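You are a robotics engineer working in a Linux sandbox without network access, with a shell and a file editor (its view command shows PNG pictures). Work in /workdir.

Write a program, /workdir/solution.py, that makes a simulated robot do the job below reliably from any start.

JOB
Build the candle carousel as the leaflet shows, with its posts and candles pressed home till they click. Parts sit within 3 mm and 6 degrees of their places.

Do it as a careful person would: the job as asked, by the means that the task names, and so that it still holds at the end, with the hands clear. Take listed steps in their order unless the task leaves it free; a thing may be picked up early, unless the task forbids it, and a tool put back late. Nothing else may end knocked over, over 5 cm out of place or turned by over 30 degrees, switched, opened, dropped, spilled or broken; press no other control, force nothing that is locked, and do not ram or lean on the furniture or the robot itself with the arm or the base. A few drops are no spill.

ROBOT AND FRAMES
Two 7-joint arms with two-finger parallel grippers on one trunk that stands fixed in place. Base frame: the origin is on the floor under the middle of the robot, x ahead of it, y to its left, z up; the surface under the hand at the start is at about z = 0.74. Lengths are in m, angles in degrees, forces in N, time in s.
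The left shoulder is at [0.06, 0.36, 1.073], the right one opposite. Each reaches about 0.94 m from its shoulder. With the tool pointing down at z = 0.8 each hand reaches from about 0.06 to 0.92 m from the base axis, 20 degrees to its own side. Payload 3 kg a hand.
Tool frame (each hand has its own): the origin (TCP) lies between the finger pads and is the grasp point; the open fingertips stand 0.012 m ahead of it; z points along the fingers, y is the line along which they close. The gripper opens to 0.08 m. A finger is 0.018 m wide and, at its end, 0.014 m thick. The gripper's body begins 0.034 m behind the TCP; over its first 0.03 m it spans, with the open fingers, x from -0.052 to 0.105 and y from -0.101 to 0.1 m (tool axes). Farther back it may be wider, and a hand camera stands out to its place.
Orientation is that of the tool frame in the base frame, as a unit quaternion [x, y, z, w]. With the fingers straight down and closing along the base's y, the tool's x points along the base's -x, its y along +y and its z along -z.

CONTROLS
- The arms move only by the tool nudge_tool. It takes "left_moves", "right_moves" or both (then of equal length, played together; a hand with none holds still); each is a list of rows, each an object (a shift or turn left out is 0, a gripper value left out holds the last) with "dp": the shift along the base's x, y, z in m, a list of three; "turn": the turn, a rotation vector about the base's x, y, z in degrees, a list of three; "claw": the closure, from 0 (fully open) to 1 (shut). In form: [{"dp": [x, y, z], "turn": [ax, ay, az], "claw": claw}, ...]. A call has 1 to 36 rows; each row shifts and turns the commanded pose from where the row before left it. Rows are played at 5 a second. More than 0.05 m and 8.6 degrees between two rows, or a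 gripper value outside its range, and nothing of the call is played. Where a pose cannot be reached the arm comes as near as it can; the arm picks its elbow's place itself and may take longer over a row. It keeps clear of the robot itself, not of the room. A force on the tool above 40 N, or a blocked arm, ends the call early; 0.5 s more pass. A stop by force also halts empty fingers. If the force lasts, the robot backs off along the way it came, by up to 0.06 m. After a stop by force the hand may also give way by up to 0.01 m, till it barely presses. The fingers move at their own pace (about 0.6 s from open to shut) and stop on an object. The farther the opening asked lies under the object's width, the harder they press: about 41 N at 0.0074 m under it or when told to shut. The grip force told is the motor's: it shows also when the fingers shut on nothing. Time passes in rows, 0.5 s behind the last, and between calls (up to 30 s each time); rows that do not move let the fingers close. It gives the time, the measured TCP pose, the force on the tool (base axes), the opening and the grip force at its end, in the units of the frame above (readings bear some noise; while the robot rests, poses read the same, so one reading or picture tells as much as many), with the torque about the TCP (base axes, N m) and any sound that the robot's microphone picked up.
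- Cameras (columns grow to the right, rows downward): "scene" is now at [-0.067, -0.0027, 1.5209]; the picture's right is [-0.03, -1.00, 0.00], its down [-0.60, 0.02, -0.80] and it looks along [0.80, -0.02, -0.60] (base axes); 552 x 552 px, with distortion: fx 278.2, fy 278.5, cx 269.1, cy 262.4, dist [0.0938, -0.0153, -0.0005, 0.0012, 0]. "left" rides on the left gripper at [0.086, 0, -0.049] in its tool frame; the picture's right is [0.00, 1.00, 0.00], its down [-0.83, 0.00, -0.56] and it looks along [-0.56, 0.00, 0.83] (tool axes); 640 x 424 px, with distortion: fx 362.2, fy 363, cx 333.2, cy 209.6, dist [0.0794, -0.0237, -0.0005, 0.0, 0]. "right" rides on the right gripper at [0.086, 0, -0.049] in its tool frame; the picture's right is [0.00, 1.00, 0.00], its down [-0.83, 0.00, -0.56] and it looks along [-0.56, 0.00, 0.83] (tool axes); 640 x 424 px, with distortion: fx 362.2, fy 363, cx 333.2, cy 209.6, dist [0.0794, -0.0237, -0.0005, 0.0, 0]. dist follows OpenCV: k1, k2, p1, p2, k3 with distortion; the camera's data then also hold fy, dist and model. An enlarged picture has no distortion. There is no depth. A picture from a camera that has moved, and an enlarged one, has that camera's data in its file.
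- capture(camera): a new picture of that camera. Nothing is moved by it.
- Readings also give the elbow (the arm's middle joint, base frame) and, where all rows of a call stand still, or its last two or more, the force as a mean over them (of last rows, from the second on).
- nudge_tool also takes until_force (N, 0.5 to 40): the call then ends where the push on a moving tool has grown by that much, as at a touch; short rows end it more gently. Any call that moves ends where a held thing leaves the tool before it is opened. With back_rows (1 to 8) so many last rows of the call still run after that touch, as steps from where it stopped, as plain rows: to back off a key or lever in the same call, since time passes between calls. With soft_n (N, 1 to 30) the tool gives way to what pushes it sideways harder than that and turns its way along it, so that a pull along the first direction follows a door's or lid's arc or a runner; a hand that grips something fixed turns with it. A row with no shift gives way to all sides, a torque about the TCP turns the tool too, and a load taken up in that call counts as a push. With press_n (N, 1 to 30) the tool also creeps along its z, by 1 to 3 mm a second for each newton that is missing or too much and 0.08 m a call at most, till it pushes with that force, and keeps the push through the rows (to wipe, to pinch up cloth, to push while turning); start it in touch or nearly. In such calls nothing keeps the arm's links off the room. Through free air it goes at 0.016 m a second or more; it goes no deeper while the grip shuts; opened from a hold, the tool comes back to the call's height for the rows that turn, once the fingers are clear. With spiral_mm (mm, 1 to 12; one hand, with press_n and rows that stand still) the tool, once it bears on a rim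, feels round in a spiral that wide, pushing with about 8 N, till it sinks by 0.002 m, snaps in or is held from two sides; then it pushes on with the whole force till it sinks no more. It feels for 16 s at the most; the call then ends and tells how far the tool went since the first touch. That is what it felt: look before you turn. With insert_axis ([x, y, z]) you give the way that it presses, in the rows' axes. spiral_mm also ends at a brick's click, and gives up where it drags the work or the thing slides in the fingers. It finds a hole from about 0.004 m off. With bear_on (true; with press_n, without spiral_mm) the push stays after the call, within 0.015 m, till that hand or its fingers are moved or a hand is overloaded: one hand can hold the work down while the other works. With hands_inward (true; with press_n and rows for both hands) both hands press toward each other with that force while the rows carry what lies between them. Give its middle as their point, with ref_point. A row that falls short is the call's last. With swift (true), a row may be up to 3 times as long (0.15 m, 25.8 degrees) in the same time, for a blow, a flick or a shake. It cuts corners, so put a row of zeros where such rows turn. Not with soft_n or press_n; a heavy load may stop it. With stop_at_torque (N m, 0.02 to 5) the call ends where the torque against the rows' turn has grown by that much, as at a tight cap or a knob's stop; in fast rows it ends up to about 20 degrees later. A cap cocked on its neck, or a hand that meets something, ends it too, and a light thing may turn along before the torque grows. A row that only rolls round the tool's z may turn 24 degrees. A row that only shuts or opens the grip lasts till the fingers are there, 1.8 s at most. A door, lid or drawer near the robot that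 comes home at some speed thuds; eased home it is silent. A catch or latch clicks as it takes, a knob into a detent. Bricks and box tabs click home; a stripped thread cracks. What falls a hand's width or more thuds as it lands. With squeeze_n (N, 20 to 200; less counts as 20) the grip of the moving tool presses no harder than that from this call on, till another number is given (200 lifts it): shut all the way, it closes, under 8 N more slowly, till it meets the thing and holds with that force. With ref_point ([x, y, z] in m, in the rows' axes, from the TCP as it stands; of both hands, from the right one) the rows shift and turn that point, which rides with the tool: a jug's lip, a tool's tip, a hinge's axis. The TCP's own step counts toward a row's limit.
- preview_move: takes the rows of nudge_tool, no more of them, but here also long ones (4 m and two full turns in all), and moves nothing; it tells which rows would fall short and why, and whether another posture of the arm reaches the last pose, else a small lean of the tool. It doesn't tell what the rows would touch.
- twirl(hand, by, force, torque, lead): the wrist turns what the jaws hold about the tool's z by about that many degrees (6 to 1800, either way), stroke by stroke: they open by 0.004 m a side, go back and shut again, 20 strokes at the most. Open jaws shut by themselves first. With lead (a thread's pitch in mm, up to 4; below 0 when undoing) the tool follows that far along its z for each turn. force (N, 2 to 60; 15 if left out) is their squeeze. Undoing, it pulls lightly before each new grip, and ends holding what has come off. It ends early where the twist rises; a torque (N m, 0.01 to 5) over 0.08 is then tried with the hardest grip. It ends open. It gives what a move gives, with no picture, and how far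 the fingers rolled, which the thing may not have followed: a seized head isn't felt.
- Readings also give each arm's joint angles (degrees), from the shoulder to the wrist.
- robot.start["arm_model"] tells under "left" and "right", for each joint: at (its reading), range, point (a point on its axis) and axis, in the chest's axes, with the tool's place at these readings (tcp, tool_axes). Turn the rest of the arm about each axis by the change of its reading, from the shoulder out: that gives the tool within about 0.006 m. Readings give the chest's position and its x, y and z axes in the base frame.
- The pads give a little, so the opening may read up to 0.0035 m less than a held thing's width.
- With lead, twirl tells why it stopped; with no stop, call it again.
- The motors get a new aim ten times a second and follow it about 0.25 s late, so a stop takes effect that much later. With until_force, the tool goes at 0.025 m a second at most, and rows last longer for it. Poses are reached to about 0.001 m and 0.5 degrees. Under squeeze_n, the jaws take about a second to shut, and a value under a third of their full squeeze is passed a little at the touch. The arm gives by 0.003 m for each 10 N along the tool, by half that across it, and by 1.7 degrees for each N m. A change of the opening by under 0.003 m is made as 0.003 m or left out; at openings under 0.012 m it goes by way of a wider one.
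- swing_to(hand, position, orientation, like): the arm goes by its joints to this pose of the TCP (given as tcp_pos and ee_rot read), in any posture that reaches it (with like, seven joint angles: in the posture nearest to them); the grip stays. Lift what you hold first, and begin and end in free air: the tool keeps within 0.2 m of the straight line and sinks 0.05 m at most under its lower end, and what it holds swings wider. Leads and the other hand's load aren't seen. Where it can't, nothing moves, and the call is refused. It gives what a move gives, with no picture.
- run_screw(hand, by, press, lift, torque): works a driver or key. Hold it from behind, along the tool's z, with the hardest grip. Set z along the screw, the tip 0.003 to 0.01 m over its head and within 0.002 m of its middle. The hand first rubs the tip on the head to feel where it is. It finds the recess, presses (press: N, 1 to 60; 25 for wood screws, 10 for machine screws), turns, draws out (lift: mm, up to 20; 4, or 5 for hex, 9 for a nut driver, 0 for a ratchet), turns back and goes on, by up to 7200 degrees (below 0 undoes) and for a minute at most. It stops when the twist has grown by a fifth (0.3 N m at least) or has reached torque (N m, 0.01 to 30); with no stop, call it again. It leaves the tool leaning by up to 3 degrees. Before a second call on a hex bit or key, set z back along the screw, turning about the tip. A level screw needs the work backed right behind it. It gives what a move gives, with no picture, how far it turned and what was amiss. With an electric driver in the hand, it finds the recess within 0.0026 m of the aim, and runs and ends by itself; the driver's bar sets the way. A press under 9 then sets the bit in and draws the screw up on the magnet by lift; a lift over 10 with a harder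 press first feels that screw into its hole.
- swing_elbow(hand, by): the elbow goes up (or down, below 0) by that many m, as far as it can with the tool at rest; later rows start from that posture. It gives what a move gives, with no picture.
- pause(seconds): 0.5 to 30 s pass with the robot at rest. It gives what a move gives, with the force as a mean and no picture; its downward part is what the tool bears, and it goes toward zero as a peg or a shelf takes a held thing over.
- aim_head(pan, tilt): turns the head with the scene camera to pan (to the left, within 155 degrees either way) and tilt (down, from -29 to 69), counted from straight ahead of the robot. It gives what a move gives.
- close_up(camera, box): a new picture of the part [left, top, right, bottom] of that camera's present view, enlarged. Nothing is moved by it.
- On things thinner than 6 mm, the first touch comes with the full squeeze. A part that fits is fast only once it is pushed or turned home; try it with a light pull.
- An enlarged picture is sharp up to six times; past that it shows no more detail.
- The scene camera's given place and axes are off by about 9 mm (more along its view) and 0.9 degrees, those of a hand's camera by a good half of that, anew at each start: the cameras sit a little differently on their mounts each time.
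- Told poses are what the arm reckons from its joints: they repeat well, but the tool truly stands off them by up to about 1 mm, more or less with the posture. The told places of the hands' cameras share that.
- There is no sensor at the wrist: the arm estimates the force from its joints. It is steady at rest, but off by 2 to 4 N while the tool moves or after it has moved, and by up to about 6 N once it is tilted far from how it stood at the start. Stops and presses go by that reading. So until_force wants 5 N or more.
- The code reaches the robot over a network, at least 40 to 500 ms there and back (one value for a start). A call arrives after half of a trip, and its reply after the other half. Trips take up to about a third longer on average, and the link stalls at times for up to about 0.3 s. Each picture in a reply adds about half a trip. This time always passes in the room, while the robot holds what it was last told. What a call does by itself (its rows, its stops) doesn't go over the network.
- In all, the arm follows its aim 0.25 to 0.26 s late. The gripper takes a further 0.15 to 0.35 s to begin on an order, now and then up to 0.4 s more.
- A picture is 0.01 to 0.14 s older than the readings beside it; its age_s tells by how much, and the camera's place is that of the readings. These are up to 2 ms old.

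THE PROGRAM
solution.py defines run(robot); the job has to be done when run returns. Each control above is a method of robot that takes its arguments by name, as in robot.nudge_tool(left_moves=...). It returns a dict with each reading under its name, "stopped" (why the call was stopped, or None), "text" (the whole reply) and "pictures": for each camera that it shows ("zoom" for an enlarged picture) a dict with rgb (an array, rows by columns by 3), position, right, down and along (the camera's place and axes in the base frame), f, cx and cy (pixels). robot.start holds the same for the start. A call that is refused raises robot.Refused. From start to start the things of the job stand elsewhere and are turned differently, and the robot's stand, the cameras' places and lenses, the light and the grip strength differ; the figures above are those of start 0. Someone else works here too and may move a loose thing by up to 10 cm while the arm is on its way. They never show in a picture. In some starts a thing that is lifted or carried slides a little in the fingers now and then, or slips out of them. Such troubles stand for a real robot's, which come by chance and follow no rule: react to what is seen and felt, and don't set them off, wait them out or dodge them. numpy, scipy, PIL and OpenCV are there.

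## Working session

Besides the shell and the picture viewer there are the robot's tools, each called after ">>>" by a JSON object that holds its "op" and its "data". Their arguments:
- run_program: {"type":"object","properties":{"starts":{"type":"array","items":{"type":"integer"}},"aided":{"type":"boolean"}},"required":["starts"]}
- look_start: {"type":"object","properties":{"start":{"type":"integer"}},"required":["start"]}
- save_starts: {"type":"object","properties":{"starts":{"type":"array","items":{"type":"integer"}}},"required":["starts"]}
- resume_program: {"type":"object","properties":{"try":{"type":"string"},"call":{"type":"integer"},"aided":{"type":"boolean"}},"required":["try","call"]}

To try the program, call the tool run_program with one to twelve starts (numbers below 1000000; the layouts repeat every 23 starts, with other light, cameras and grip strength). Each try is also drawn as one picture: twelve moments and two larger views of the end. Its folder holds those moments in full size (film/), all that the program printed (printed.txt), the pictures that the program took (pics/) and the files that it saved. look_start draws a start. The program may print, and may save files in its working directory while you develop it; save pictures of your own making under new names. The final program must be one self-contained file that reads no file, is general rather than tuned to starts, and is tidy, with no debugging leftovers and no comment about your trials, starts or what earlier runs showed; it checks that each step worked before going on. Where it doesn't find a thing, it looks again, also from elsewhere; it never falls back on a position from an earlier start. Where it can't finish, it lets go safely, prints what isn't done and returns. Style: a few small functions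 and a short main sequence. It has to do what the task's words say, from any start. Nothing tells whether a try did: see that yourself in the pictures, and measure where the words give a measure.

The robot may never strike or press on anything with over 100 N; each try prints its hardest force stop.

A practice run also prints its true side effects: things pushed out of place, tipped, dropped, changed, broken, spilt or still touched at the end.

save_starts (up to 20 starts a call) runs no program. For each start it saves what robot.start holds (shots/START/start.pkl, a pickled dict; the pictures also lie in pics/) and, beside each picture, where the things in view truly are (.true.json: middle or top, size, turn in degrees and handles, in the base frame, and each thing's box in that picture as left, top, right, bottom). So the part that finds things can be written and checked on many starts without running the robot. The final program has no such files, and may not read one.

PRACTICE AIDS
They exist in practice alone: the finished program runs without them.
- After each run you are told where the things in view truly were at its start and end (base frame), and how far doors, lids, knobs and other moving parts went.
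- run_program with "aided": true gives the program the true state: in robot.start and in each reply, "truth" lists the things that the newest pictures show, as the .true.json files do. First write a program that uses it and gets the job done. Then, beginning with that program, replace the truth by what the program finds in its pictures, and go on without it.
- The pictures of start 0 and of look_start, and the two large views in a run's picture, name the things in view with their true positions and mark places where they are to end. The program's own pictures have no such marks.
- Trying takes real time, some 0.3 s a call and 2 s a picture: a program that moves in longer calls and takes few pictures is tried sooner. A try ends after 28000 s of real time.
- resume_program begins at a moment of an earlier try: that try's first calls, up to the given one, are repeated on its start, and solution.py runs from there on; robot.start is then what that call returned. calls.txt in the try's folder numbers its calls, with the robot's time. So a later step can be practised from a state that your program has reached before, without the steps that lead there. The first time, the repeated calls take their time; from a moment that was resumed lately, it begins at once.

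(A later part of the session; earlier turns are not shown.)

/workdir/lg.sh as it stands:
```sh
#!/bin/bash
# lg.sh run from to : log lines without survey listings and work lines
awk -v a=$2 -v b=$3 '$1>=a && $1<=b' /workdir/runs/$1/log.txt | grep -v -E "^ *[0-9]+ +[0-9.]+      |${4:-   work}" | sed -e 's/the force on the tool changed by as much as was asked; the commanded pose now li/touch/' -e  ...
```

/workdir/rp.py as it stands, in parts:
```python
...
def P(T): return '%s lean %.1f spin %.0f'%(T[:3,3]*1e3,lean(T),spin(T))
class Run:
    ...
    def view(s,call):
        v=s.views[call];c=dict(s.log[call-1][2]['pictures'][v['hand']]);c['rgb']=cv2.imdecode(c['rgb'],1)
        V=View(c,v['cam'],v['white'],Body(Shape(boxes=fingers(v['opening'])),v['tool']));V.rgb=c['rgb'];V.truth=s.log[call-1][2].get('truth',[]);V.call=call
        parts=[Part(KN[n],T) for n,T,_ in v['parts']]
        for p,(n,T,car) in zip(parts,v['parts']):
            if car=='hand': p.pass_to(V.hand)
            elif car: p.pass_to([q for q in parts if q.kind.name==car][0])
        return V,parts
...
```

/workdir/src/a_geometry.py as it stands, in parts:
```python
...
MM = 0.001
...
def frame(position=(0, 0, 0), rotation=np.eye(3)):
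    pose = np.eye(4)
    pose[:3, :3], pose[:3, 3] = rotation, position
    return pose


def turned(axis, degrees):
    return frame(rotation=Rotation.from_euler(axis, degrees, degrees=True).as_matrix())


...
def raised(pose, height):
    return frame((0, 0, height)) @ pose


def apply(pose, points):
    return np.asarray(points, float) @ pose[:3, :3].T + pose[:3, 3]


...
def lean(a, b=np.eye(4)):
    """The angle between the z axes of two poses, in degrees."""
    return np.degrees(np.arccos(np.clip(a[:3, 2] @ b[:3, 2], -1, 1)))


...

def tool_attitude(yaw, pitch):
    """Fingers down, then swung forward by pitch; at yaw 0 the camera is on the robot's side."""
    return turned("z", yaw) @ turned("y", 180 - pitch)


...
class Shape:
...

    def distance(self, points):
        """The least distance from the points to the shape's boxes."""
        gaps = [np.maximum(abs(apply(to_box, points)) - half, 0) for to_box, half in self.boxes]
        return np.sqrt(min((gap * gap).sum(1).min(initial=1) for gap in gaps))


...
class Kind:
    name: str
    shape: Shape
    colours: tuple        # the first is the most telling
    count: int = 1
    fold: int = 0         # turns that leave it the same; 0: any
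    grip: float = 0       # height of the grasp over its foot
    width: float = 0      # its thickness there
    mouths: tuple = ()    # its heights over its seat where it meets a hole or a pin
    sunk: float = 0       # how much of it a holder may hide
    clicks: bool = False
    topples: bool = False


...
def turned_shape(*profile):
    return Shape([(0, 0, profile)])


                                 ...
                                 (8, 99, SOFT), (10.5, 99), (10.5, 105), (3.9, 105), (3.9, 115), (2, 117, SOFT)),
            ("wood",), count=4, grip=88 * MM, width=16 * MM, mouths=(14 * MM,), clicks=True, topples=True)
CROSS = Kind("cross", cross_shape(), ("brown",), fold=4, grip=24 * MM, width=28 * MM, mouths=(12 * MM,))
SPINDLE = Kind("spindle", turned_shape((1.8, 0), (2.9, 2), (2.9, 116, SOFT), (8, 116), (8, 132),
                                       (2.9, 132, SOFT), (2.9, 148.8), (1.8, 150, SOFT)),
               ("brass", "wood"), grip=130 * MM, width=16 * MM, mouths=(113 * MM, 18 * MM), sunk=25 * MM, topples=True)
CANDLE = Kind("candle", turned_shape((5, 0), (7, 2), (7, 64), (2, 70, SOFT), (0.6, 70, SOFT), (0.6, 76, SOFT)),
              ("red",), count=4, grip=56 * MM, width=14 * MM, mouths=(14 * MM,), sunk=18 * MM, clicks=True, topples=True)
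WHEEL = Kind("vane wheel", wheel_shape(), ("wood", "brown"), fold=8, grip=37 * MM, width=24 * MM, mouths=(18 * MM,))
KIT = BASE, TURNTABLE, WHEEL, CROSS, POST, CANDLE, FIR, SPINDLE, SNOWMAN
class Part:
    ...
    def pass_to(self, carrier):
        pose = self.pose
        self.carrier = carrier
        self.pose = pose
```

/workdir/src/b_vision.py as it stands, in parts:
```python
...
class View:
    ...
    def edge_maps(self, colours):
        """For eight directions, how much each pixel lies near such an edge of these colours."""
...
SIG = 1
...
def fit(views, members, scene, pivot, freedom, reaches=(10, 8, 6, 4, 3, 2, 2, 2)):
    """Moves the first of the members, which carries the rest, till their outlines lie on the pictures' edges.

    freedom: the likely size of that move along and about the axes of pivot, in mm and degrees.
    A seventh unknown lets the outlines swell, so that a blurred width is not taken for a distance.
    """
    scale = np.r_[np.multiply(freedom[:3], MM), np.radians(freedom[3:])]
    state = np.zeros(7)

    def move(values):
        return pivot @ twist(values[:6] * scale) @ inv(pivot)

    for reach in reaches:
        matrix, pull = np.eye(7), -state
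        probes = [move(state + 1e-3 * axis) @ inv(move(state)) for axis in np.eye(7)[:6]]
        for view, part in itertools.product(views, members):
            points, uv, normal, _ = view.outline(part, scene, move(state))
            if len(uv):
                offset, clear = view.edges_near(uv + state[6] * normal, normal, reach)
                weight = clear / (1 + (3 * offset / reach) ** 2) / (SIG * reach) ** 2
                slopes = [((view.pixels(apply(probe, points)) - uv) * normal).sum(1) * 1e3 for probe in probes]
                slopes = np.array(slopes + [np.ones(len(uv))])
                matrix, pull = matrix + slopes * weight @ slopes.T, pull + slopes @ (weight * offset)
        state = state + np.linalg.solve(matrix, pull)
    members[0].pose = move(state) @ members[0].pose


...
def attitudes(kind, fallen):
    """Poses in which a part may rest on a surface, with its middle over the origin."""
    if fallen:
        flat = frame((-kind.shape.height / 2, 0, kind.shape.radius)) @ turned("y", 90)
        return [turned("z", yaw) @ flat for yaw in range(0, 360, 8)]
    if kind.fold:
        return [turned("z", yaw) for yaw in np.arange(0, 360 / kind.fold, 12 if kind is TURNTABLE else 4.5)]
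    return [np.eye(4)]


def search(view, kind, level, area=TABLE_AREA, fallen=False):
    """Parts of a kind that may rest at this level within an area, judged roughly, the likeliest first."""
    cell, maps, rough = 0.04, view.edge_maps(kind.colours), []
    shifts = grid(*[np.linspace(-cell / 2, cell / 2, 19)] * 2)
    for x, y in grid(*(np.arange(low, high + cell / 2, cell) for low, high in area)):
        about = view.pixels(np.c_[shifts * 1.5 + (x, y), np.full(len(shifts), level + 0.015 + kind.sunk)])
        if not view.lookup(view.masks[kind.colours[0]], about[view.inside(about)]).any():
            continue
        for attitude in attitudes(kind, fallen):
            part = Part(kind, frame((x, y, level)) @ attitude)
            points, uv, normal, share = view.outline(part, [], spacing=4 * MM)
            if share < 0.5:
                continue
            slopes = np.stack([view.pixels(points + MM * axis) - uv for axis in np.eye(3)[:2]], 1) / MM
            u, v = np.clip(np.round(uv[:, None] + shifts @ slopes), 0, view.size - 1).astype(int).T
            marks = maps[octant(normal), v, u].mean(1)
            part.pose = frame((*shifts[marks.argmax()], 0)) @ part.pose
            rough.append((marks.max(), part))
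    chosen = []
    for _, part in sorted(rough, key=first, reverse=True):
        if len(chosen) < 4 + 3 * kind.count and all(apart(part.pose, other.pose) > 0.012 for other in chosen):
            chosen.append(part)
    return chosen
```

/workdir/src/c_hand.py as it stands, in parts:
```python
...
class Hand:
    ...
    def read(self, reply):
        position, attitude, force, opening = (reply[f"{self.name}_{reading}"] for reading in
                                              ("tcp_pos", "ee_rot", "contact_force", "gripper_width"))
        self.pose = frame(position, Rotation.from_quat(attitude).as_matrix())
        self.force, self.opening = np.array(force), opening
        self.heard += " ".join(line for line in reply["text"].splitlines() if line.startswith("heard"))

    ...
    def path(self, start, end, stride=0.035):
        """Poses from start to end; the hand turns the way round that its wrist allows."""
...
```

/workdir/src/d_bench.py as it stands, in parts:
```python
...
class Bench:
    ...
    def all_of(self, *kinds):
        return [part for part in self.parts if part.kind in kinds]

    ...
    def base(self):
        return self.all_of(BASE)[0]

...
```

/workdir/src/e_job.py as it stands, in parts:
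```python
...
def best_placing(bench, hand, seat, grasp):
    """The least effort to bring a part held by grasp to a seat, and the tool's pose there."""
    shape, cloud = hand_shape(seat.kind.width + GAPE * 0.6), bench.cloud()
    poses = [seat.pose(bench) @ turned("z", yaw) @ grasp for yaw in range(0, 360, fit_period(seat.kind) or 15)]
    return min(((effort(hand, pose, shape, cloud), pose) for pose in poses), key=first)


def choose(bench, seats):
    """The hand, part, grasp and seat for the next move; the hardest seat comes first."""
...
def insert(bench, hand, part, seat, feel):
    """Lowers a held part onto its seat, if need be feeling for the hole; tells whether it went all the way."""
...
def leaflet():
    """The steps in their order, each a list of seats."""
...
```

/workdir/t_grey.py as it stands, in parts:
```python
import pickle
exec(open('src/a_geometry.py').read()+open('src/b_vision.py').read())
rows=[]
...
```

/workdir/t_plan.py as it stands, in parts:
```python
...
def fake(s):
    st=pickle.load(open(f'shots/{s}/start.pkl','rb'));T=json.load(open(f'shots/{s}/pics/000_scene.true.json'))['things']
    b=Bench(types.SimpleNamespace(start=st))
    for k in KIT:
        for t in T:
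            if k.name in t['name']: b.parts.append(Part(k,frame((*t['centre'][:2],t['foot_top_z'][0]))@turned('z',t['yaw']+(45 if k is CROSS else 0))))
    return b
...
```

View /workdir/start0/pics/000_scene.png

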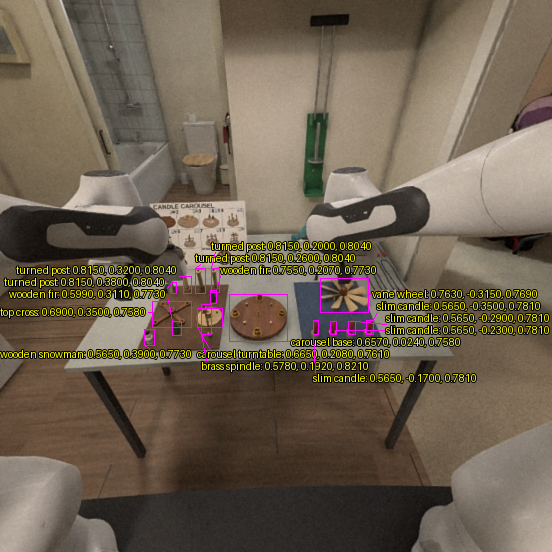

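```bash
cd /workdir && python ev.py 014_start1 014_start2 014_start3 014_start4 2>&1 | cut -c1-170
```

```text
== 014_start1
2 ** MOVED brass spindle [0. 0. 0.] now [628. 192. 821.] tilt 3
127 ** MOVED carousel turntable [1. 2. 1.] now [662. 16. 780.] tilt 6
128 ** MOVED carousel turntable [ 0. -2. -1.] now [662. 14. 779.] tilt 0
152 ** MOVED carousel turntable [0. 0. 1.] now [662. 14. 780.] tilt 5
152 ** MOVED wooden fir [ 2. -2. 2.] now [672. 42. 799.] tilt 5
153 ** MOVED carousel turntable [-1. 1. -1.] now [661. 15. 779.] tilt 0
153 ** MOVED wooden fir [-2. 2. -2.] now [670. 44. 797.] tilt 0
167 ** SLID wooden snowman [-0.2 -0.5 3.2] tilt 0->0 z 945 w 22.4
170 ** SLID wooden snowman [ 0.3 0.3 -0.9] tilt 0->18 z 806 w 22.4
173 ** FELL carousel turntable [7.7 4.7 1.8] now [662. 15. 779.] tilt 0
173 ** SLID wooden snowman [0.6 0.1 0.4] tilt 18->1 z 812 w 22.4
177 ** MOVED carousel turntable [-1. -1. 1.] now [661. 14. 780.] tilt 6
177 ** MOVED wooden fir [-3. -1. 3.] now [667. 43. 800.] tilt 6
177 ** MOVED wooden fir [-2. -1. 3.] now [681. -8. 800.] tilt 6
178 ** MOVED carousel turntable [ 1. 1. -1.] now [662. 15. 779.] tilt 0
178 ** MOVED wooden fir [ 3. 1. -3.] now [670. 44. 797.] tilt 0
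178 ** MOVED wooden fir [ 3. 1. -3.] now [684. -7. 797.] tilt 0
199 inserted False [ 0.2 0.1 11.9] lean 0.2 spin -0 [ 0.4 -0.5 -0.4]
343 ** SLID brass spindle [1.2 0.2 1.9] tilt 3->3 z 987 w 14.7
347 ** SLID brass spindle [-0.3 -0. -0.1] tilt 3->0 z 971 w 14.7
411 ** FELL slim candle [ 0.7 0.8 -123.5] now [ 615. -169. 781.] tilt 1
411 TROUBLE in put the left hand was stopped on its way
527 ** SLID vane wheel [-0.7 -0.8 2.3] tilt 0->0 z 968 w 22.7
528 TROUBLE in measure_held the vane wheel is not seen in the fingers
577 END cpu 201
== 014_start2
2 ** MOVED brass spindle [0. 0. 0.] now [578. 142. 821.] tilt 3
71 ** MOVED carousel base [62. -6. 0.] now [782. -41. 758.] tilt 0
73 TROUBLE in fetch the base is not where it was
102 ** SLID carousel base [-3.7 -0.6 -0.8] tilt 0->0 z 758 w 20.2
148 ** MOVED carousel turntable [-1. -1. 1.] now [611. -39. 780.] tilt 6
149 ** MOVED carousel turntable [ 1. 1. -1.] now [612. -38. 779.] tilt 0
173 ** MOVED carousel turntable [0. 1. 1.] now [612. -37. 780.] tilt 6
173 ** MOVED wooden fir [-2. 3. 3.] now [588. -57. 800.] tilt 6
174 ** MOVED carousel turntable [ 0. -2. -1.] now [612. -39. 779.] tilt 0
174 ** MOVED wooden fir [ 1. -3. -3.] now [589. -60. 797.] tilt 0
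195 ** MOVED carousel turntable [1. 0. 1.] now [613. -39. 780.] tilt 5
195 ** MOVED wooden fir [3. 0. 3.] now [592. -60. 800.] tilt 5
195 ** MOVED wooden fir [2. 0. 2.] now [607. -9. 799.] tilt 5
196 ** MOVED carousel turntable [-2. 1. -1.] now [611. -38. 779.] tilt 0
196 ** MOVED wooden fir [-3. 0. -3.] now [589. -60. 797.] tilt 0
196 ** MOVED wooden fir [-3. 0. -2.] now [604. -9. 797.] tilt 0
340 ** SLID brass spindle [-0.1 -0.4 0. ] tilt 4->0 z 989 w 15.0
501 END cpu 189
== 014_start3
2 ** MOVED brass spindle [0. 0. 0.] now [528. 142. 821.] tilt 3
122 ** MOVED carousel turntable [ 0. -1. 1.] now [600. -37. 780.] tilt 5
123 ** MOVED carousel turntable [ 0. 1. -1.] now [600. -36. 779.] tilt 0
137 ** FELL wooden fir [ -39. 16.8 -190.4] now [490. 202. 756.] tilt 100
137 -> stopped in row 1 (left hand): the held thing left the tool; the commanded pose is now the measured one ['he
137 TROUBLE in put the left hand was stopped on its way
165 TROUBLE in fetch the fir is not where it was
191 TROUBLE in fetch the fir is not where it was
217 TROUBLE in fetch the fir is not where it was
241 TROUBLE in fetch the fir is not where it was
266 TROUBLE in fetch the fir is not where it was
293 TROUBLE in fetch the fir is not where it was
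319 TROUBLE in fetch the fir is not where it was
323 END cpu 160
== 014_start4
2 ** MOVED brass spindle [0. 0. 0.] now [549. 289. 821.] tilt 3
129 ** MOVED carousel turntable [1. 1. 1.] now [600. 113. 780.] tilt 6
130 ** MOVED carousel turntable [-1. -1. -1.] now [599. 112. 779.] tilt 0
154 ** MOVED carousel turntable [1. 0. 1.] now [600. 112. 780.] tilt 6
154 ** MOVED wooden fir [ 3. -3. 3.] now [617. 136. 800.] tilt 6
154 ** SLID wooden fir [ 0.1 -0.1 0.1] tilt 0->3 z 796 w 19.6
155 ** MOVED carousel turntable [-1. 1. -1.] now [599. 113. 779.] tilt 0
155 ** MOVED wooden fir [-3. 3. -3.] now [614. 139. 797.] tilt 0
176 ** MOVED carousel turntable [-1. 0. 1.] now [598. 113. 780.] tilt 6
176 ** MOVED wooden fir [-2. 0. 2.] now [612. 139. 799.] tilt 6
176 ** MOVED wooden fir [-3. 0. 3.] now [611. 86. 800.] tilt 6
177 ** MOVED carousel turntable [ 1. -1. -1.] now [599. 112. 779.] tilt 0
177 ** MOVED wooden fir [ 3. 0. -2.] now [615. 139. 797.] tilt 0
177 ** MOVED wooden fir [ 3. -1. -3.] now [614. 85. 797.] tilt 0
310 ** SLID brass spindle [-0.1 0.6 0.1] tilt 4->1 z 988 w 14.8
394 ** SLID slim candle [-0.4 0.7 0.1] tilt 0->5 z 825 w 13.7
398 inserted False [-0. 1.5 7.6] lean 0.3 spin -0 [ 2. 0. -0.5]
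416 -> stopped in row 1 (left hand): the force on the tool passed its limit at 40 N (the readings are from after t
416 pressed False [-1.9 1.1 4.7]
435 -> stopped in row 1 (left hand): the force on the tool passed its limit at 43 N (the readings are from after t
435 pressed False [-1.1 -0.1 3.4]
440 ** SLID slim candle [-0.5 -0.1 -1.2] tilt 5->14 z 839 w 13.7
459 ** SLID slim candle [ 1.7 -0.8 -0.9] tilt 14->18 z 812 w 13.7
460 -> stopped in row 1 (left hand): the force on the tool passed its limit at 43 N (the readings are from after t
460 pressed False [-2. 0.1 3.6]
460 TROUBLE in put the candle does not go onto its seat
464 ** FELL slim candle [ 6.3 -27.6 -29.6] now [ 505. -213. 771.] tilt 90
513 TROUBLE in choose no hand can bring a candle to its seat
532 TROUBLE in choose no hand can bring a candle to its seat
552 TROUBLE in choose no hand can bring a candle to its seat
572 TROUBLE in choose no hand can bring a candle to its seat
592 TROUBLE in choose no hand can bring a candle to its seat
612 TROUBLE in choose no hand can bring a candle to its seat
632 TROUBLE in choose no hand can bring a candle to its seat
636 END cpu 225
```

```bash
cd /workdir && ./lg.sh 014_start2 0 260 | head -120
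```

```text
 30 49.6 calibrated left [3.1 1.2 5.9] [-1.9 0.6 -2.7] [720.1 -35.5 739.9] lean 0.0 spin 0 vs truth [ 0.1 -0.5 0.4]
 48 75.6 calibrated right [0.9 0. 8. ] [-0.5 3.3 -4.3] [719.9 -35.5 740.6] lean 0.0 spin 0 vs truth [-0.1 -0.5 1.1]
 68 98.8 survey 4 views 100s
 71 142.2 ** MOVED carousel base [62. -6. 0.] now [782. -41. 758.] tilt 0 
 73 143.1 rest base moved [0.3 0.4 0.1] lean 0.0 0.06 vs truth [-62. 6.3 1.1]
 73 143.1 TROUBLE in fetch the base is not where it was
 73 143.1 TROUBLE in draw_base_near the base is not where it was
 93 167.8 survey 4 views 5s
 98 189.5 rest base moved [ 0.3 -0.4 -0. ] lean 0.0 0.90 vs truth [-0.6 -0.1 1.1]
 101 194.1 fetched [781.4 -41.1 740.6] lean 0.0 spin -0 vs truth [ 0.4 -0.1 1.1] w 20.2 local [-22. -83. 37.8] lean 179.9 spin 75
 106 204.4 base at [611.8 -39. 740.2] lean 0.0 spin -1
 106 204.4 CHOOSE 1s left turntable [678.7 156.7 746.3] lean 0.2 spin 66 | tool [678.6 156.7 774.3] lean 179.8 spin -129 | seat [ 0 0 24]
 113 228.0 rest turntable moved [ 0.9 0. -0.5] lean 0.1 0.79 vs truth [ 0.6 -0.2 -0.2]
 116 232.4 fetched [679.6 156.8 745.8] lean 0.1 spin 66 vs truth [ 0.6 -0.2 -0.2] w 20.9 local [-0.4 0. 28.3] lean 179.9 spin 165
 120 236.8 held [-0.3 0.2 28.7] lean 179.9 spin 165 0.83 w 20.9 vs truth [ 0.3 0.1 -0.2] 0.1s
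 123 244.0 held [-0.1 0.4 28.7] lean 179.9 spin 165 0.87 w 20.9 vs truth [ 0.2 0.3 -0.8] 0.1s
 123 244.0 aligned True [-0.5 0. 20.7] lean 0.3 spin -0 | tool [611.8 -38.5 812.9] lean 179.7 spin -91
 125 246.4 inserted True [ 0.2 -0.2 -0.3] lean 0.4 spin 0 [-0.8 1.4 4.5]
 130 250.7 rest turntable moved [0. 0. 0.1] lean 0.2 0.84 vs truth [-0.1 -0.5 -0.1]
 130 250.7 DONE turntable
 130 250.7 CHOOSE 1s left fir [577.9 277.3 745.7] lean 0.1 spin -0 | tool [577.9 277.3 777.7] lean 179.9 spin -60 | seat [-15.5 26.8 6. ]
 136 262.6 rest fir moved [-0.1 0.9 -0.3] lean 0.1 0.58 vs truth [-0.2 0.3 -0.1]
 139 268.2 fetched [577.8 278.3 745.4] lean 0.1 spin 0 vs truth [-0.2 0.3 -0.1] w 19.5 local [-0.2 -0.2 31.4] lean 179.6 spin -60
 140 269.9 ** MOVED wooden fir [ 0. 0. 174.] now [578. 278. 947.] tilt 0 
 141 272.8 ** MOVED wooden fir [ 11. -338. -2.] now [589. -60. 945.] tilt 0 
 141 272.8 ** SLID wooden fir [ 254.2 -132.2 -5.2] now [585. 179. 773.] tilt 0 w 19.5
 143 273.7 held [-0.6 0.3 32. ] lean 179.6 spin -60 0.75 w 19.5 vs truth [ 0.5 -0.3 -0.7] 0.2s
 144 279.8 ** MOVED wooden fir [ 0. 0. -131.] now [589. -60. 814.] tilt 1 
 144 279.8 ** SLID wooden fir [ -1.3 2.5 -127. ] now [585. 179. 773.] tilt 0 w 19.5
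 146 280.7 held [-0.5 0.3 31.9] lean 179.7 spin -60 0.74 w 19.5 vs truth [ 0.7 0. -0.5] 0.2s
 146 280.7 aligned True [-0.2 -0.2 16.3] lean 0.1 spin -0 | tool [589.8 -59.6 817.9] lean 179.7 spin -135
 147 281.7 ** SLID wooden fir [-0.8 -0.7 -1.7] now [585. 179. 773.] tilt 0 w 19.5
 148 283.0 ** MOVED wooden fir [ 0. -1. -18.] now [589. -61. 796.] tilt 1 
 148 283.0 ** SLID wooden fir [ 1.2 0.6 -16.1] now [585. 179. 773.] tilt 0 w 19.5
 148 283.0 inserted True [ 0.1 -0.4 -2. ] lean 0.2 spin -0 [-0.7 1.2 3.9]
 152 286.5 rest fir moved [-0.3 0.1 -0. ] lean 0.0 0.65 vs truth [-0.1 0.2 -0.1]
 152 286.5 DONE fir
 152 286.5 CHOOSE 1s left fir [585.2 178.6 745.4] lean 0.0 spin 0 | tool [585.2 178.6 777.4] lean 160.0 spin 45 | seat [31. 0. 6.]
 158 301.0 rest fir moved [-0.5 -0.1 -0.2] lean 0.1 0.68 vs truth [-0.3 -0.5 -0.3]
 161 305.8 fetched [584.7 178.5 745.2] lean 0.1 spin -0 vs truth [-0.3 -0.5 -1.3] w 19.7 local [-11.3 -0.5 30.5] lean 159.9 spin 43
 165 312.3 held [-11.1 0.3 30.6] lean 160.1 spin 43 0.62 w 19.7 vs truth [-0.2 -0.1 -1.1] 0.9s
 168 320.1 held [-10.8 0.4 30.8] lean 160.6 spin 42 0.69 w 19.7 vs truth [ 0.4 0.4 -0.8] 0.2s
 171 322.0 held [-11. 0.3 30.6] lean 160.2 spin 43 0.65 w 19.7 vs truth [-0.1 -0.3 -1. ] 0.2s
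 171 322.0 aligned True [-0.1 -0.1 15.9] lean 0.4 spin -0 | tool [604.8 -7.3 818.1] lean 160.5 spin -76
 173 324.3 ** MOVED wooden fir [-1. 4. 4.] now [588. -57. 800.] tilt 6 
 173 324.3 inserted True [ 0.2 0.5 -2. ] lean 0.2 spin -0 [-0.7 3.3 5.7]
 174 325.7 ** MOVED wooden fir [ 1. -3. -3.] now [589. -60. 797.] tilt 0 
 177 327.6 rest fir moved [-0.3 -0. -0.1] lean 0.0 0.60 vs truth [-0.5 0.8 0.4]
 177 327.6 DONE fir
 177 327.6 CHOOSE 0s left snowman [599. 339.5 745.6] lean 0.1 spin 0 | tool [599. 339.5 770.6] lean 179.9 spin -15 | seat [-15.5 -26.8 6. ]
 183 338.9 rest snowman moved [ 0.3 0.2 -0.6] lean 0.0 0.82 vs truth [ 0.3 -0.3 -1. ]
 186 344.1 fetched [599.3 339.7 745. ] lean 0.0 spin -0 vs truth [ 0.3 -0.3 -1. ] w 23.0 local [-0.3 -0.2 24.5] lean 179.7 spin -15
 190 349.9 held [-0.1 0.3 24.6] lean 179.4 spin -15 0.91 w 23.0 vs truth [-0.2 0.1 -0.5] 0.2s
 193 357.1 held [-0.1 0.3 24.6] lean 179.5 spin -15 0.66 w 23.0 vs truth [ 0.4 -0.3 -1.5] 0.1s
 193 357.1 aligned True [ 0.3 -0.5 15.8] lean 0.2 spin -0 | tool [641.1 -48.4 810.1] lean 179.2 spin -16
 195 359.2 ** MOVED wooden fir [3. 0. 3.] now [592. -60. 800.] tilt 5 
 195 359.2 inserted True [ 1. 0.2 -2. ] lean 0.3 spin -0 [-0.7 1.1 4.9]
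 196 360.9 ** SLID wooden snowman [ 1.6 0.1 -2. ] now [641. -47. 797.] tilt 0 w 35.8
 196 360.9 ** MOVED wooden fir [-3. 0. -3.] now [589. -60. 797.] tilt 0 
 199 362.8 rest snowman moved [ 0.1 -0.3 -0.5] lean 0.0 0.76 vs truth [ 0.2 -0.4 -1. ]
 199 362.8 DONE snowman
 199 362.8 CHOOSE 1s left post [814.9 329.4 746.8] lean 0.1 spin 0 | tool [815.1 329.5 834.8] lean 170.0 spin -45 | seat [ 46.7 -46.7 20. ]
 205 373.4 rest post moved [ 0.5 -0.1 -1.4] lean 0.1 0.78 vs truth [ 0.4 -0.6 -0.2]
 208 378.0 fetched [815.4 329.3 745.3] lean 0.1 spin 0 vs truth [-0.6 -0.6 -1.2] w 16.0 local [14.9 -0.6 86.8] lean 170.1 spin -44
 209 379.6 ** MOVED turned post [ 0. 0. 143.] now [815. 330. 947.] tilt 0 
 210 382.9 ** MOVED turned post [-156. -414. 0.] now [659. -84. 947.] tilt 0 
 210 382.9 ** SLID turned post [181.6 402.8 -31.7] now [815. 270. 804.] tilt 0 w 16.0
 212 383.9 held [15. 0.3 86.9] lean 170.0 spin -44 0.79 w 16.0 vs truth [ 0.6 -0.8 -1.1] 0.2s
 213 389.0 ** MOVED turned post [ -1. -2. -106.] now [658. -86. 841.] tilt 0 
 213 389.0 ** SLID turned post [ -18.5 1.6 -104.6] now [815. 270. 804.] tilt 0 w 16.0
 215 389.9 held [15.2 0.4 86.9] lean 169.9 spin -44 0.67 w 16.0 vs truth [ 0.1 -0.9 -1.1] 0.2s
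 216 391.0 ** SLID turned post [-1.2 0.5 -3.9] now [815. 270. 804.] tilt 0 w 16.0
 218 391.9 held [15.2 0.2 86.8] lean 169.9 spin -44 0.69 w 16.0 vs truth [-0.2 -0.1 -1. ] 0.2s
 218 391.9 aligned True [-0.1 -0.5 22.1] lean 0.4 spin 0 | tool [657.8 -85.7 869.6] lean 169.8 spin -45
 220 394.7 ** MOVED turned post [ 0. 1. -22.] now [658. -85. 819.] tilt 0 
 220 394.7 ** SLID turned post [ -3.6 -0.3 -17.5] now [815. 270. 804.] tilt 0 w 16.0
 220 394.7 -> row 1 (left hand): touch ['heard: snap'] [0.6577, -0.0857, 0.8476] [1.1, -0.1, -1.2] 0.016
 220 394.7 inserted True [0. 0.3 0.1] lean 0.4 spin 0 [ 1.1 -0.1 -1.2]
 221 395.4 pressed True [ 0.8 -0.1 -2. ]
 225 398.6 rest post moved [ 0.2 -0.2 0. ] lean 0.1 0.73 vs truth [-0.1 -0.8 -1.2]
 225 398.6 DONE post
 225 398.6 CHOOSE 1s left post [814.5 269.5 746.2] lean 0.1 spin -0 | tool [814.6 269.5 834.2] lean 170.0 spin -45 | seat [-46.7 -46.7 20. ]
 231 407.4 rest post moved [ 1. 0. -1.] lean 0.1 0.75 vs truth [ 0.4 -0.4 -0.3]
 234 412.0 fetched [815.4 269.5 745.2] lean 0.1 spin -0 vs truth [ 0.4 -0.4 -1.3] w 16.0 local [15.9 -0.2 85.6] lean 170.0 spin -44
 235 413.6 ** MOVED turned post [ 0. 0. 144.] now [815. 270. 948.] tilt 0 
 236 416.8 ** MOVED turned post [-250. -355. 1.] now [565. -85. 949.] tilt 0 
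 236 416.8 ** SLID turned post [420.4 9.9 -73.1] now [815. 210. 804.] tilt 0 w 16.0
 237 417.7 ** SLID turned post [ 0.6 -2.4 -0.8] now [815. 210. 804.] tilt 0 w 16.0
 238 417.7 held [15.8 -0.1 85.7] lean 170.1 spin -44 0.80 w 16.0 vs truth [ 0.1 -0.5 -0.9] 0.2s
 239 422.9 ** MOVED turned post [ -1. 1. -108.] now [564. -84. 841.] tilt 0 
 239 422.9 ** SLID turned post [ -19.5 1.2 -106. ] now [815. 210. 804.] tilt 0 w 16.0
 241 423.8 held [16.1 0. 85.5] lean 169.9 spin -44 0.68 w 16.0 vs truth [ 0.6 -0.3 -0.3] 0.2s
 241 423.8 aligned True [-0.1 0.4 22.5] lean 0.4 spin -0 | tool [563.8 -84.8 869.1] lean 170.0 spin -135
 242 424.9 ** MOVED turned post [ 0. 0. -3.] now [564. -84. 838.] tilt 0 
 242 424.9 ** SLID turned post [-0.9 0.3 -4.8] now [815. 210. 804.] tilt 0 w 16.0
 243 426.5 ** MOVED turned post [ 1. 0. -18.] now [565. -84. 820.] tilt 0 
 243 426.5 ** SLID turned post [ -3.1 -0.5 -18. ] now [815. 210. 804.] tilt 0 w 16.0
 243 426.5 -> row 1 (left hand): touch [] [0.5641, -0.0851, 0.8478] [-0.1, 0.0, 1.4] 0.016
 243 426.5 inserted True [ 0.1 -0.1 1.2] lean 0.1 spin 0 [-0.1 0. 1.4]
 246 428.8 ** SLID turned post [-0.2 -2.1 -0.5] now [815. 210. 804.] tilt 0 w 16.0
 247 429.6 -> ['heard: snap'] [0.5646, -0.0856, 0.8464] [-6.5, 4.7, 23.2] 0.016
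 248 430.4 pressed True [-0.7 0.2 -1. ]
 249 431.4 ** SLID turned post [0.4 1.8 1.3] now [815. 210. 804.] tilt 0 w 28.0
 252 433.3 rest post moved [-0.2 -0.1 0. ] lean 0.0 0.75 vs truth [ 0.1 -0.8 -1.1]
 252 433.3 DONE post
 252 433.3 CHOOSE 0s left post [814. 209.7 746.6] lean 0.2 spin 0 | tool [814.2 209.7 834.6] lean 170.1 spin -45 | seat [-46.7 46.7 20. ]
 258 442.0 rest post moved [ 1.4 -0.1 -1.2] lean 0.1 0.72 vs truth [ 0.3 -0.3 -0.2]
```

```bash
cd /workdir && ./lg.sh 014_start4 375 470 "   work|\*\*" | head -70; echo; ./lg.sh 014_start1 160 215 "   work|\*\*"; echo; ./lg.sh 014_start1 520 545 "   work|\*\*"
```

```text
 375 726.8 -> ['heard: snap'] [0.5141, 0.1112, 0.8192] [-3.6, 3.0, 20.6] 0.0137
 376 728.0 pressed True [ 0.1 -1.2 -3. ]
 380 731.9 rest candle moved [-0.1 0.1 -0.4] lean 0.0 0.57 vs truth [ 0.3 -0.1 2.7]
 380 731.9 DONE candle
 380 731.9 CHOOSE 4s left candle [ 501. -189.9 746.8] lean 0.0 spin 0 | tool [ 501. -189.9 802.8] lean 170.0 spin -75 | seat [ 0. 86. 23.]
 386 749.3 rest candle moved [ 0.2 -0.5 -0.3] lean 0.0 0.60 vs truth [ 0.2 -0.4 3.5]
 389 756.2 fetched [ 501.2 -190.4 746.5] lean 0.0 spin 0 vs truth [ 1.2 -0.4 3.5] w 13.7 local [ 9.3 0.5 54.9] lean 170.5 spin -75
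 393 763.0 held [ 5.3 0.2 61.9] lean 175.4 spin -75 0.57 w 13.7 vs truth [ 0.4 -2.6 -3.8] 1.3s
 396 773.4 held [ 5.5 0.3 61.8] lean 175.3 spin -75 0.68 w 13.7 vs truth [ 0.2 -2. -3.7] 0.4s
 396 773.4 aligned True [ 0.2 -0.3 21.3] lean 0.4 spin 0 | tool [598. 198.7 846.4] lean 175.1 spin -89
 398 777.3 -> row 1 (left hand): touch [] [0.5984, 0.1998, 0.8327] [2.0, 0.0, -0.5] 0.0137
 398 777.3 inserted False [-0. 1.5 7.6] lean 0.3 spin -0 [ 2. 0. -0.5]
 402 781.5 held [ 5.2 0.3 61.5] lean 175.4 spin -75 0.51 w 13.7 vs truth [ 0.2 -2.1 -3.2] 1.2s
 405 790.1 held [ 5.3 0.3 61.7] lean 175.5 spin -75 0.62 w 13.7 vs truth [ 1. -2.1 -3.4] 1.2s
 408 794.3 held [ 5.1 0.3 62. ] lean 175.7 spin -75 0.62 w 13.7 vs truth [ 0.9 -2.3 -3.8] 0.4s
 408 794.3 aligned True [ 0. -0.6 21.9] lean 0.6 spin -0 | tool [597.7 198.5 847.4] lean 175.2 spin -89
 410 798.2 -> row 1 (left hand): touch [] [0.598, 0.1982, 0.8325] [0.5, -1.3, 0.8] 0.0137
 411 804.9 -> row 5 (left hand): it sank and bears again, or is held from two sides; the commanded pose is now th [] [0.5983, 0.1945, 0.8204] [-0.7, 0.2, 1.5] 0.0137
 411 804.9 inserted True [ 1.8 -4.6 -5. ] lean 0.9 spin -0 [-0.7 0.2 1.5]
 416 810.7 -> row 1 (left hand): the force on the tool passed its limit at 40 N (the readings are from after the [] [0.5999, 0.1947, 0.8198] [-1.9, 1.1, 4.7] 0.0137
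 416 810.7 pressed False [-1.9 1.1 4.7]
 420 815.3 held [ 5. -0.2 61.5] lean 175.7 spin -75 0.54 w 13.7 vs truth [ 0.9 -1.8 -3. ] 1.4s
 423 824.3 held [ 4.7 0.3 61.6] lean 175.9 spin -75 0.66 w 13.7 vs truth [ 0.8 -2.3 -3.3] 0.4s
 426 827.8 held [ 4.7 0.5 61.7] lean 176.0 spin -75 0.59 w 13.7 vs truth [ 1.1 -2.4 -3.5] 1.3s
 426 827.8 aligned True [ 0.3 -0.4 22.3] lean 0.4 spin 0 | tool [598.7 198.2 847.4] lean 175.9 spin -89
 428 832.6 -> row 1 (left hand): touch [] [0.5991, 0.1982, 0.8321] [0.1, -1.5, 0.3] 0.0137
 429 838.9 -> row 5 (left hand): it sank and bears again, or is held from two sides; the commanded pose is now th [] [0.5995, 0.1949, 0.82] [0.3, 0.0, -0.3] 0.0137
 429 838.9 inserted True [ 1.5 -4.4 -5.1] lean 0.9 spin -0 [ 0.3 0. -0.3]
 435 845.7 -> row 1 (left hand): the force on the tool passed its limit at 43 N (the readings are from after the [] [0.6013, 0.1952, 0.8197] [-1.1, -0.1, 3.4] 0.0137
 435 845.7 pressed False [-1.1 -0.1 3.4]
 439 850.0 held [-4.8 -0.6 73.8] lean 175.7 spin -75 0.59 w 13.7 vs truth [ -0.2 -6.8 -15.9] 1.3s
 442 858.4 held [-4.3 -0.2 73.3] lean 176.0 spin -75 0.48 w 13.7 vs truth [ 0.5 -4.3 -15.9] 1.2s
 445 862.7 held [-3.9 -0.1 73.4] lean 176.4 spin -75 0.47 w 13.7 vs truth [ 0.6 -4.3 -16.1] 1.2s
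 448 866.8 held [-4. 0.3 73.8] lean 176.2 spin -75 0.54 w 13.7 vs truth [ 1.1 -4.3 -15.6] 1.2s
 451 870.9 held [-4.5 0. 73.9] lean 175.8 spin -75 0.52 w 13.7 vs truth [ 1. -4.2 -15.9] 1.1s
 451 870.9 aligned True [ 0. -0.5 21.9] lean 0.3 spin -0 | tool [599.8 198. 859.2] lean 176.0 spin -89
 453 875.6 inserted True [-0.2 0.8 -4.4] lean 0.5 spin -0 [ 1.7 -0.2 0.4]
 460 883.7 -> row 1 (left hand): the force on the tool passed its limit at 43 N (the readings are from after the [] [0.6014, 0.1941, 0.8304] [-2.0, 0.1, 3.6] 0.0137
 460 883.7 pressed False [-2. 0.1 3.6]
 460 883.7 TROUBLE in put the candle does not go onto its seat

 162 303.1 rest snowman moved [ 1. 0.8 -0.3] lean 0.1 0.79 vs truth [ 0. -0.1 -0.4]
 165 308.3 fetched [705. 285.9 745.6] lean 0.1 spin 0 vs truth [ 0. -0.1 -0.4] w 22.5 local [-0.3 0. 24.4] lean 179.8 spin -75
 169 314.2 held [-5.8 0.3 18.2] lean 161.9 spin -74 0.63 w 22.4 vs truth [2.9 0.8 6.8] 1.0s
 172 322.9 held [ 0.4 0.5 26.5] lean 179.6 spin -75 0.79 w 22.4 vs truth [ 0.9 -0.3 0. ] 0.5s
 175 326.1 held [ 0.3 0.4 26.4] lean 179.4 spin -75 0.76 w 22.4 vs truth [ 0.8 -0.1 0.3] 0.2s
 175 326.1 aligned True [ 0.1 -0.2 15.7] lean 0.6 spin 0 | tool [631.1 7. 811.7] lean 179.0 spin -153
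 177 328.9 inserted True [ 0.4 -0.1 -0.6] lean 0.5 spin -0 [0.9 0.5 4.4]
 181 332.4 rest snowman moved [ 0.1 0.1 -0. ] lean 0.1 0.80 vs truth [ 0. -0.5 -0.6]
 181 332.4 DONE snowman
 181 332.4 CHOOSE 1s left post [864.9 379.3 745.7] lean 0.1 spin -0 | tool [864.9 379.5 833.7] lean 160.0 spin -45 | seat [-46.7 -46.7 20. ]
 187 343.1 rest post moved [-0.4 0.1 -0.3] lean 0.3 0.83 vs truth [-0.3 -0.4 -0.1]
 190 348.3 fetched [864.5 379.4 745.4] lean 0.3 spin -0 vs truth [-1.3 -0.4 -1.1] w 16.0 local [29.1 -1.1 82.7] lean 160.1 spin -43
 194 354.6 held [29. -0.1 82.4] lean 160.0 spin -43 0.83 w 16.0 vs truth [-0. 0.3 -0.3] 0.2s
 197 361.1 held [29. 0.1 82.5] lean 160.1 spin -43 0.68 w 16.0 vs truth [-0.1 0.3 -0. ] 0.1s
 197 361.1 aligned True [ 0.1 -0.1 22. ] lean 0.3 spin -0 | tool [614.3 -32. 868.9] lean 160.0 spin -60
 199 363.8 -> row 1 (left hand): touch [] [0.615, -0.0318, 0.8588] [0.4, -0.5, -0.4] 0.016
 199 363.8 inserted False [ 0.2 0.1 11.9] lean 0.2 spin -0 [ 0.4 -0.5 -0.4]
 203 367.4 held [29.2 0.5 82.3] lean 159.9 spin -43 0.85 w 16.0 vs truth [ 0.2 -0.2 -0.3] 0.2s
 206 372.3 held [29.1 0.5 82.3] lean 160.0 spin -43 0.74 w 16.0 vs truth [-0.1 -0. -0.7] 0.1s
 206 372.3 aligned True [ 0.1 0.2 22.2] lean 0.3 spin 0 | tool [614.3 -31.2 869.1] lean 159.7 spin -74
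 208 375.4 -> row 1 (left hand): touch [] [0.6147, -0.0321, 0.8481] [0.8, 1.5, 1.2] 0.016
 208 375.4 inserted True [ 0.4 -0.3 1.2] lean 0.1 spin -0 [0.8 1.5 1.2]
 211 378.1 -> ['heard: snap'] [0.6151, -0.0313, 0.8469] [-0.7, 1.8, 16.0] 0.016
 212 379.0 pressed True [ 2.5 1.2 -1.3]

 521 891.3 rest vane wheel moved [-0.1 0.7 -0.4] lean 0.0 0.95 vs truth [-0.6 0.5 0.2]
 524 897.4 fetched [ 781.4 -232.5 746.2] lean 0.0 spin 29 vs truth [-0.6 0.5 0.2] w 22.7 local [-0.3 0.5 37.1] lean 179.7 spin 30
 528 902.7 TROUBLE in measure_held the vane wheel is not seen in the fingers
 528 902.7 TROUBLE in put the vane wheel is not seen in the fingers
 530 921.4 -> row 6 (right hand): the force on the tool changed by as much as was asked; the commanded pose now l [] [0.7812, -0.233, 0.7858] [1.0, 0.1, -1.8] 0.0227
```

```bash
cd /workdir && cp -r src src_v1 && grep -h -E "^ *[0-9]+ +[0-9.]+      " runs/014_start[1-4]/log.txt runs/013_start0/log.txt | grep -v seated | awk '{k=$3; m=$NF; a[k]=a[k]" "m} END{for(k in a) print k, a[k]}' | python -c "
import sys,numpy as np
for l in sys.stdin:
    p=l.split();v=np.array([float(x) for x in p[1:]]);print(p[0],len(v),np.percentile(v,[0,5,25,50,100]).round(2))
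"; python rp.py 014_start1 528 528n; head -c 1500 runs/014_start3/printed.txt
```

```text
spindle 12 [0.7  0.71 0.73 0.74 0.81]
snowman 12 [0.75 0.75 0.76 0.78 0.81]
fir 17 [0.41 0.42 0.44 0.66 0.87]
cross 12 [0.77 0.78 0.81 0.82 0.87]
vane 21 [0.79 0.83 0.92 0.93 0.96]
base 21 [0.75 0.76 0.8  0.81 0.83]
turntable 5 [0.77 0.77 0.77 0.79 0.83]
candle 59 [0.46 0.48 0.66 0.68 0.74]
post 48 [0.67 0.68 0.72 0.74 0.88]
Trying again: the left hand was stopped on its way.
Trying again: the fir is not where it was.
Trying again: the fir is not where it was.
Trying again: the fir is not where it was.
Trying again: the fir is not where it was.
Trying again: the fir is not where it was.
Trying again: the fir is not where it was.
Stopped: the fir is not where it was. Not in place: fir, snowman, post, post, post, post, cross, spindle, candle, candle, candle, candle, vane wheel.
```

View /tmp/m.png

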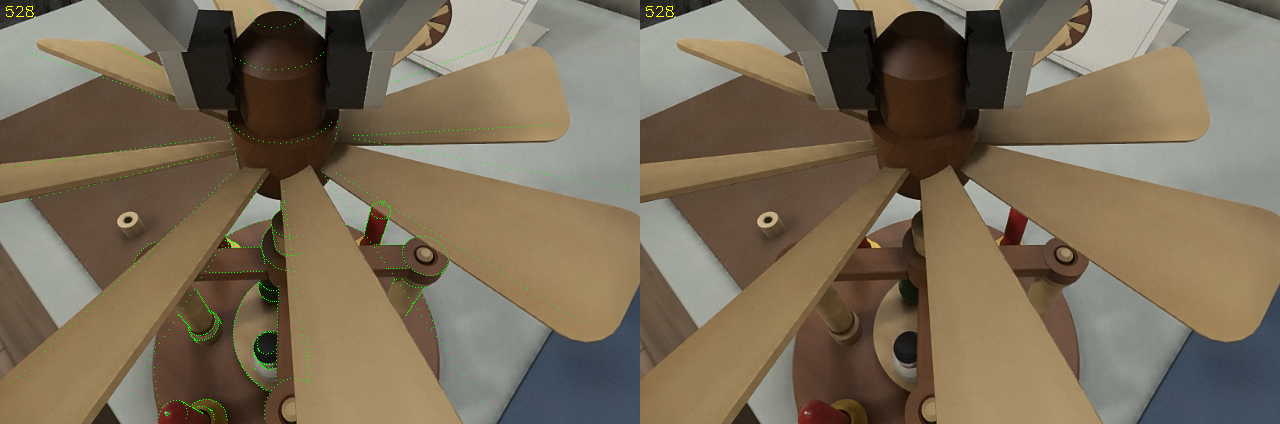

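```bash
cd /workdir && python - <<'EOF'
import re
def sub(path, old, new, n=1):
    s=open(path).read()
    assert s.count(old)>=1, (path, old)
    open(path,'w').write(s.replace(old,new) if n==0 else s.replace(old,new,n))
A,B,C,D,E=['src/%s.py'%n for n in ('a_geometry','b_vision','c_hand','d_bench','e_job')]

# ---- geometry
sub(A,'''def tool_attitude(yaw, pitch):''','''def unrolled(pose):
    """A lying pose, rolled about its z till its x points down."""
    return frame(pose[:3, 3]) @ turned("z", np.degrees(np.arctan2(pose[1, 2], pose[0, 2]))) @ turned("y", lean(pose))


def tool_attitude(yaw, pitch):''')
sub(A,'''    def distance(self, points):''','''    def lowest(self, pose):
        return apply(pose, self.cloud)[:, 2].min()

    def lying(self):
        """The pose in which it comes to rest on its side: with its centre of mass as low as can be."""
        poses = [turned("y", tilt) @ frame((0, 0, -0.4 * self.height)) for tilt in np.arange(80, 110, 0.5)]
        pose = max(poses, key=self.lowest)
        return raised(pose, -self.lowest(pose))

    def distance(self, points):''')
sub(A,'''    sunk: float = 0       # how much of it a holder may hide
''','''    sunk: float = 0       # how much of it its stand may hide
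    stand: Shape = None   # what keeps it upright on the mat
''')
sub(A,'''            ("wood",), count=4, grip=88 * MM, width=16 * MM, mouths=(14 * MM,), clicks=True, topples=True)''',
'''            ("wood",), count=4, grip=88 * MM, width=16 * MM, mouths=(14 * MM,),
            stand=turned_shape((4, 0), (4, 14)), clicks=True, topples=True)''')
sub(A,'''               ("brass", "wood"), grip=130 * MM, width=16 * MM, mouths=(113 * MM, 18 * MM), sunk=25 * MM, topples=True)''',
'''               ("brass", "wood"), grip=130 * MM, width=16 * MM, mouths=(113 * MM, 18 * MM),
               sunk=25 * MM, stand=turned_shape((10, 0), (10, 24)), topples=True)''')
sub(A,'''              ("red",), count=4, grip=56 * MM, width=14 * MM, mouths=(14 * MM,), sunk=18 * MM, clicks=True, topples=True)''',
'''              ("red",), count=4, grip=56 * MM, width=14 * MM, mouths=(14 * MM,),
              sunk=18 * MM, stand=turned_shape((13, 0), (13, 18)), clicks=True, topples=True)''')

# ---- vision
sub(B,'''SIG = 1


''','')
sub(B,"(SIG * reach) ** 2","reach ** 2")
sub(B,'''        flat = frame((-kind.shape.height / 2, 0, kind.shape.radius)) @ turned("y", 90)
        return [turned("z", yaw) @ flat for yaw in range(0, 360, 8)]''','''        lying = kind.shape.lying()
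        return [turned("z", yaw) @ lying for yaw in range(0, 360, 8)]''')
sub(B,'''    cell, maps, rough = 0.04, view.edge_maps(kind.colours), []''','''    cell, maps, ways, rough = 0.04, view.edge_maps(kind.colours), attitudes(kind, fallen), []''')
sub(B,"for attitude in attitudes(kind, fallen):","for attitude in ways:")
EOF
python - <<'EOF'
import sys; sys.path.insert(0,'/workdir')
from rp import *
for k in KIT:
    if k.topples: print(k.name,P(k.shape.lying()))
EOF
cat t_plan.py
```

```text
post [-46.8   0.   10.2] lean 90.0 spin -0
candle [-30.4   0.    6.7] lean 90.0 spin -0
fir [-21.7   0.   14.6] lean 100.0 spin -0
spindle [-59.9   0.    2.7] lean 87.5 spin -0
snowman [-21.4   0.   14.5] lean 97.5 spin -0
from rp import *
import json,types
def fake(s):
    st=pickle.load(open(f'shots/{s}/start.pkl','rb'));T=json.load(open(f'shots/{s}/pics/000_scene.true.json'))['things']
    b=Bench(types.SimpleNamespace(start=st))
    for k in KIT:
        for t in T:
            if k.name in t['name']: b.parts.append(Part(k,frame((*t['centre'][:2],t['foot_top_z'][0]))@turned('z',t['yaw']+(45 if k is CROSS else 0))))
    return b
for s in map(int,sys.argv[1:]):
    b=fake(s)
    if b.missing(): print(s,'missing',[k.name for k in b.missing()])
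    x=max(.6,min(p.pose[0,3] for p in b.all_of(CANDLE))+.005);b.base.pose=frame((x-b.base.pose[0,3],0,0))@b.base.pose;out=[]
    for seats in leaflet():
        while free:=[q for q in seats if not q.filled]:
            try: h,p,g,q=choose(b,free)
            except Trouble as e: out.append('!!'+str(e));break
            tool=p.pose@g;c1=effort(h,tool,hand_shape(p.kind.width+GAPE),b.cloud(but=p));p.carrier=h;c2,pose=best_placing(b,h,q,g);p.carrier=None
            p.pose=pose@inv(g);p.pass_to(b.all_of(q.on)[0]);q.filled=True
            out.append('%s:%s%.0f %.0f+%.0f'%(p.kind.name[:3],h.name[0],180-lean(tool),c1,c2))
    print(s,' | '.join(out))
```

```bash
cd /workdir && ls shots | tr '\n' ' ' && cat > t_slant.py <<'EOF'
from rp import *
import json,types
src=open('t_plan.py').read().split('for s in map')[0]; exec(src)
for s in map(int,sys.argv[1:]):
    b=fake(s)
    x=max(.6,min(p.pose[0,3] for p in b.all_of(CANDLE))+.005);b.base.pose=frame((x-b.base.pose[0,3],0,0))@b.base.pose;out=[]
    for seats in leaflet():
        while free:=[q for q in seats if not q.filled]:
            h,p,g,q=choose(b,free)
            p.carrier=h
            if len(free)==1 and p.kind.topples:
                out.append(p.kind.name[:3]+' '+'/'.join(','.join('%.0f'%best_placing(b,hh,q,frame((-.005,0,p.kind.grip))@tool_attitude(0,pi))[0] for pi in (35,45,55)) for hh in b.hands))
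            c2,pose=best_placing(b,h,q,g);p.carrier=None
            p.pose=pose@inv(g);p.pass_to(b.all_of(q.on)[0]);q.filled=True
    print(s,' | '.join(out).replace('inf','-'))
EOF
python t_slant.py 0 1 2 3 4 5 6 7 8 9 10 11 2>&1 | tail -14
```

```text
0 1 10 11 2 3 4 5 6 7 8 9 0 fir 6,8,10/8,-,- | sno 5,7,-/5,7,- | pos 3,5,8/4,6,8 | spi 9,11,13/9,11,13 | can -,-,-/3,5,8
1 fir 9,-,-/3,5,9 | sno 5,7,-/5,7,- | pos 3,5,8/4,6,8 | spi 9,11,13/9,11,13 | can -,-,-/3,5,8
2 fir 9,10,12/8,-,- | sno 16,-,-/5,7,- | pos 3,5,8/4,10,- | spi 9,11,13/9,11,13 | can -,-,-/3,5,8
3 fir 6,8,10/8,-,- | sno 6,8,-/5,7,- | pos 3,5,8/4,9,- | spi 9,11,13/9,11,13 | can -,-,-/3,5,8
4 fir -,-,-/3,5,8 | sno 5,7,-/5,7,- | pos 4,5,8/3,5,8 | spi 9,11,13/9,11,13 | can -,-,-/3,5,8
5 fir 9,-,-/8,-,- | sno 6,8,-/5,7,- | pos 3,5,8/4,10,- | spi 9,11,13/9,11,13 | can -,-,-/3,5,8
6 fir 6,10,12/8,-,- | sno 6,8,-/5,7,- | pos 3,5,8/4,5,8 | spi 9,11,13/9,11,13 | can -,-,-/3,5,8
7 fir 8,-,-/3,6,9 | sno 5,10,-/12,19,- | pos 3,5,8/4,5,8 | spi 9,11,13/9,11,13 | can -,-,-/3,5,8
8 fir 8,-,-/3,5,10 | sno 5,12,-/-,-,- | pos 3,5,8/4,6,8 | spi 9,11,13/9,11,13 | can -,-,-/3,5,8
9 fir 6,11,14/8,-,- | sno 6,8,-/5,7,- | pos 3,5,8/4,6,8 | spi 9,11,13/9,11,13 | can -,-,-/3,5,8
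10 fir 3,5,8/4,6,8 | sno -,-,-/5,7,- | pos 3,5,8/4,6,8 | spi 9,11,13/9,11,13 | can -,-,-/3,5,8
11 fir 8,9,11/3,5,8 | sno 7,13,-/9,14,- | pos 3,5,8/4,6,8 | spi 9,11,13/9,11,13 | can -,-,-/3,5,8
```

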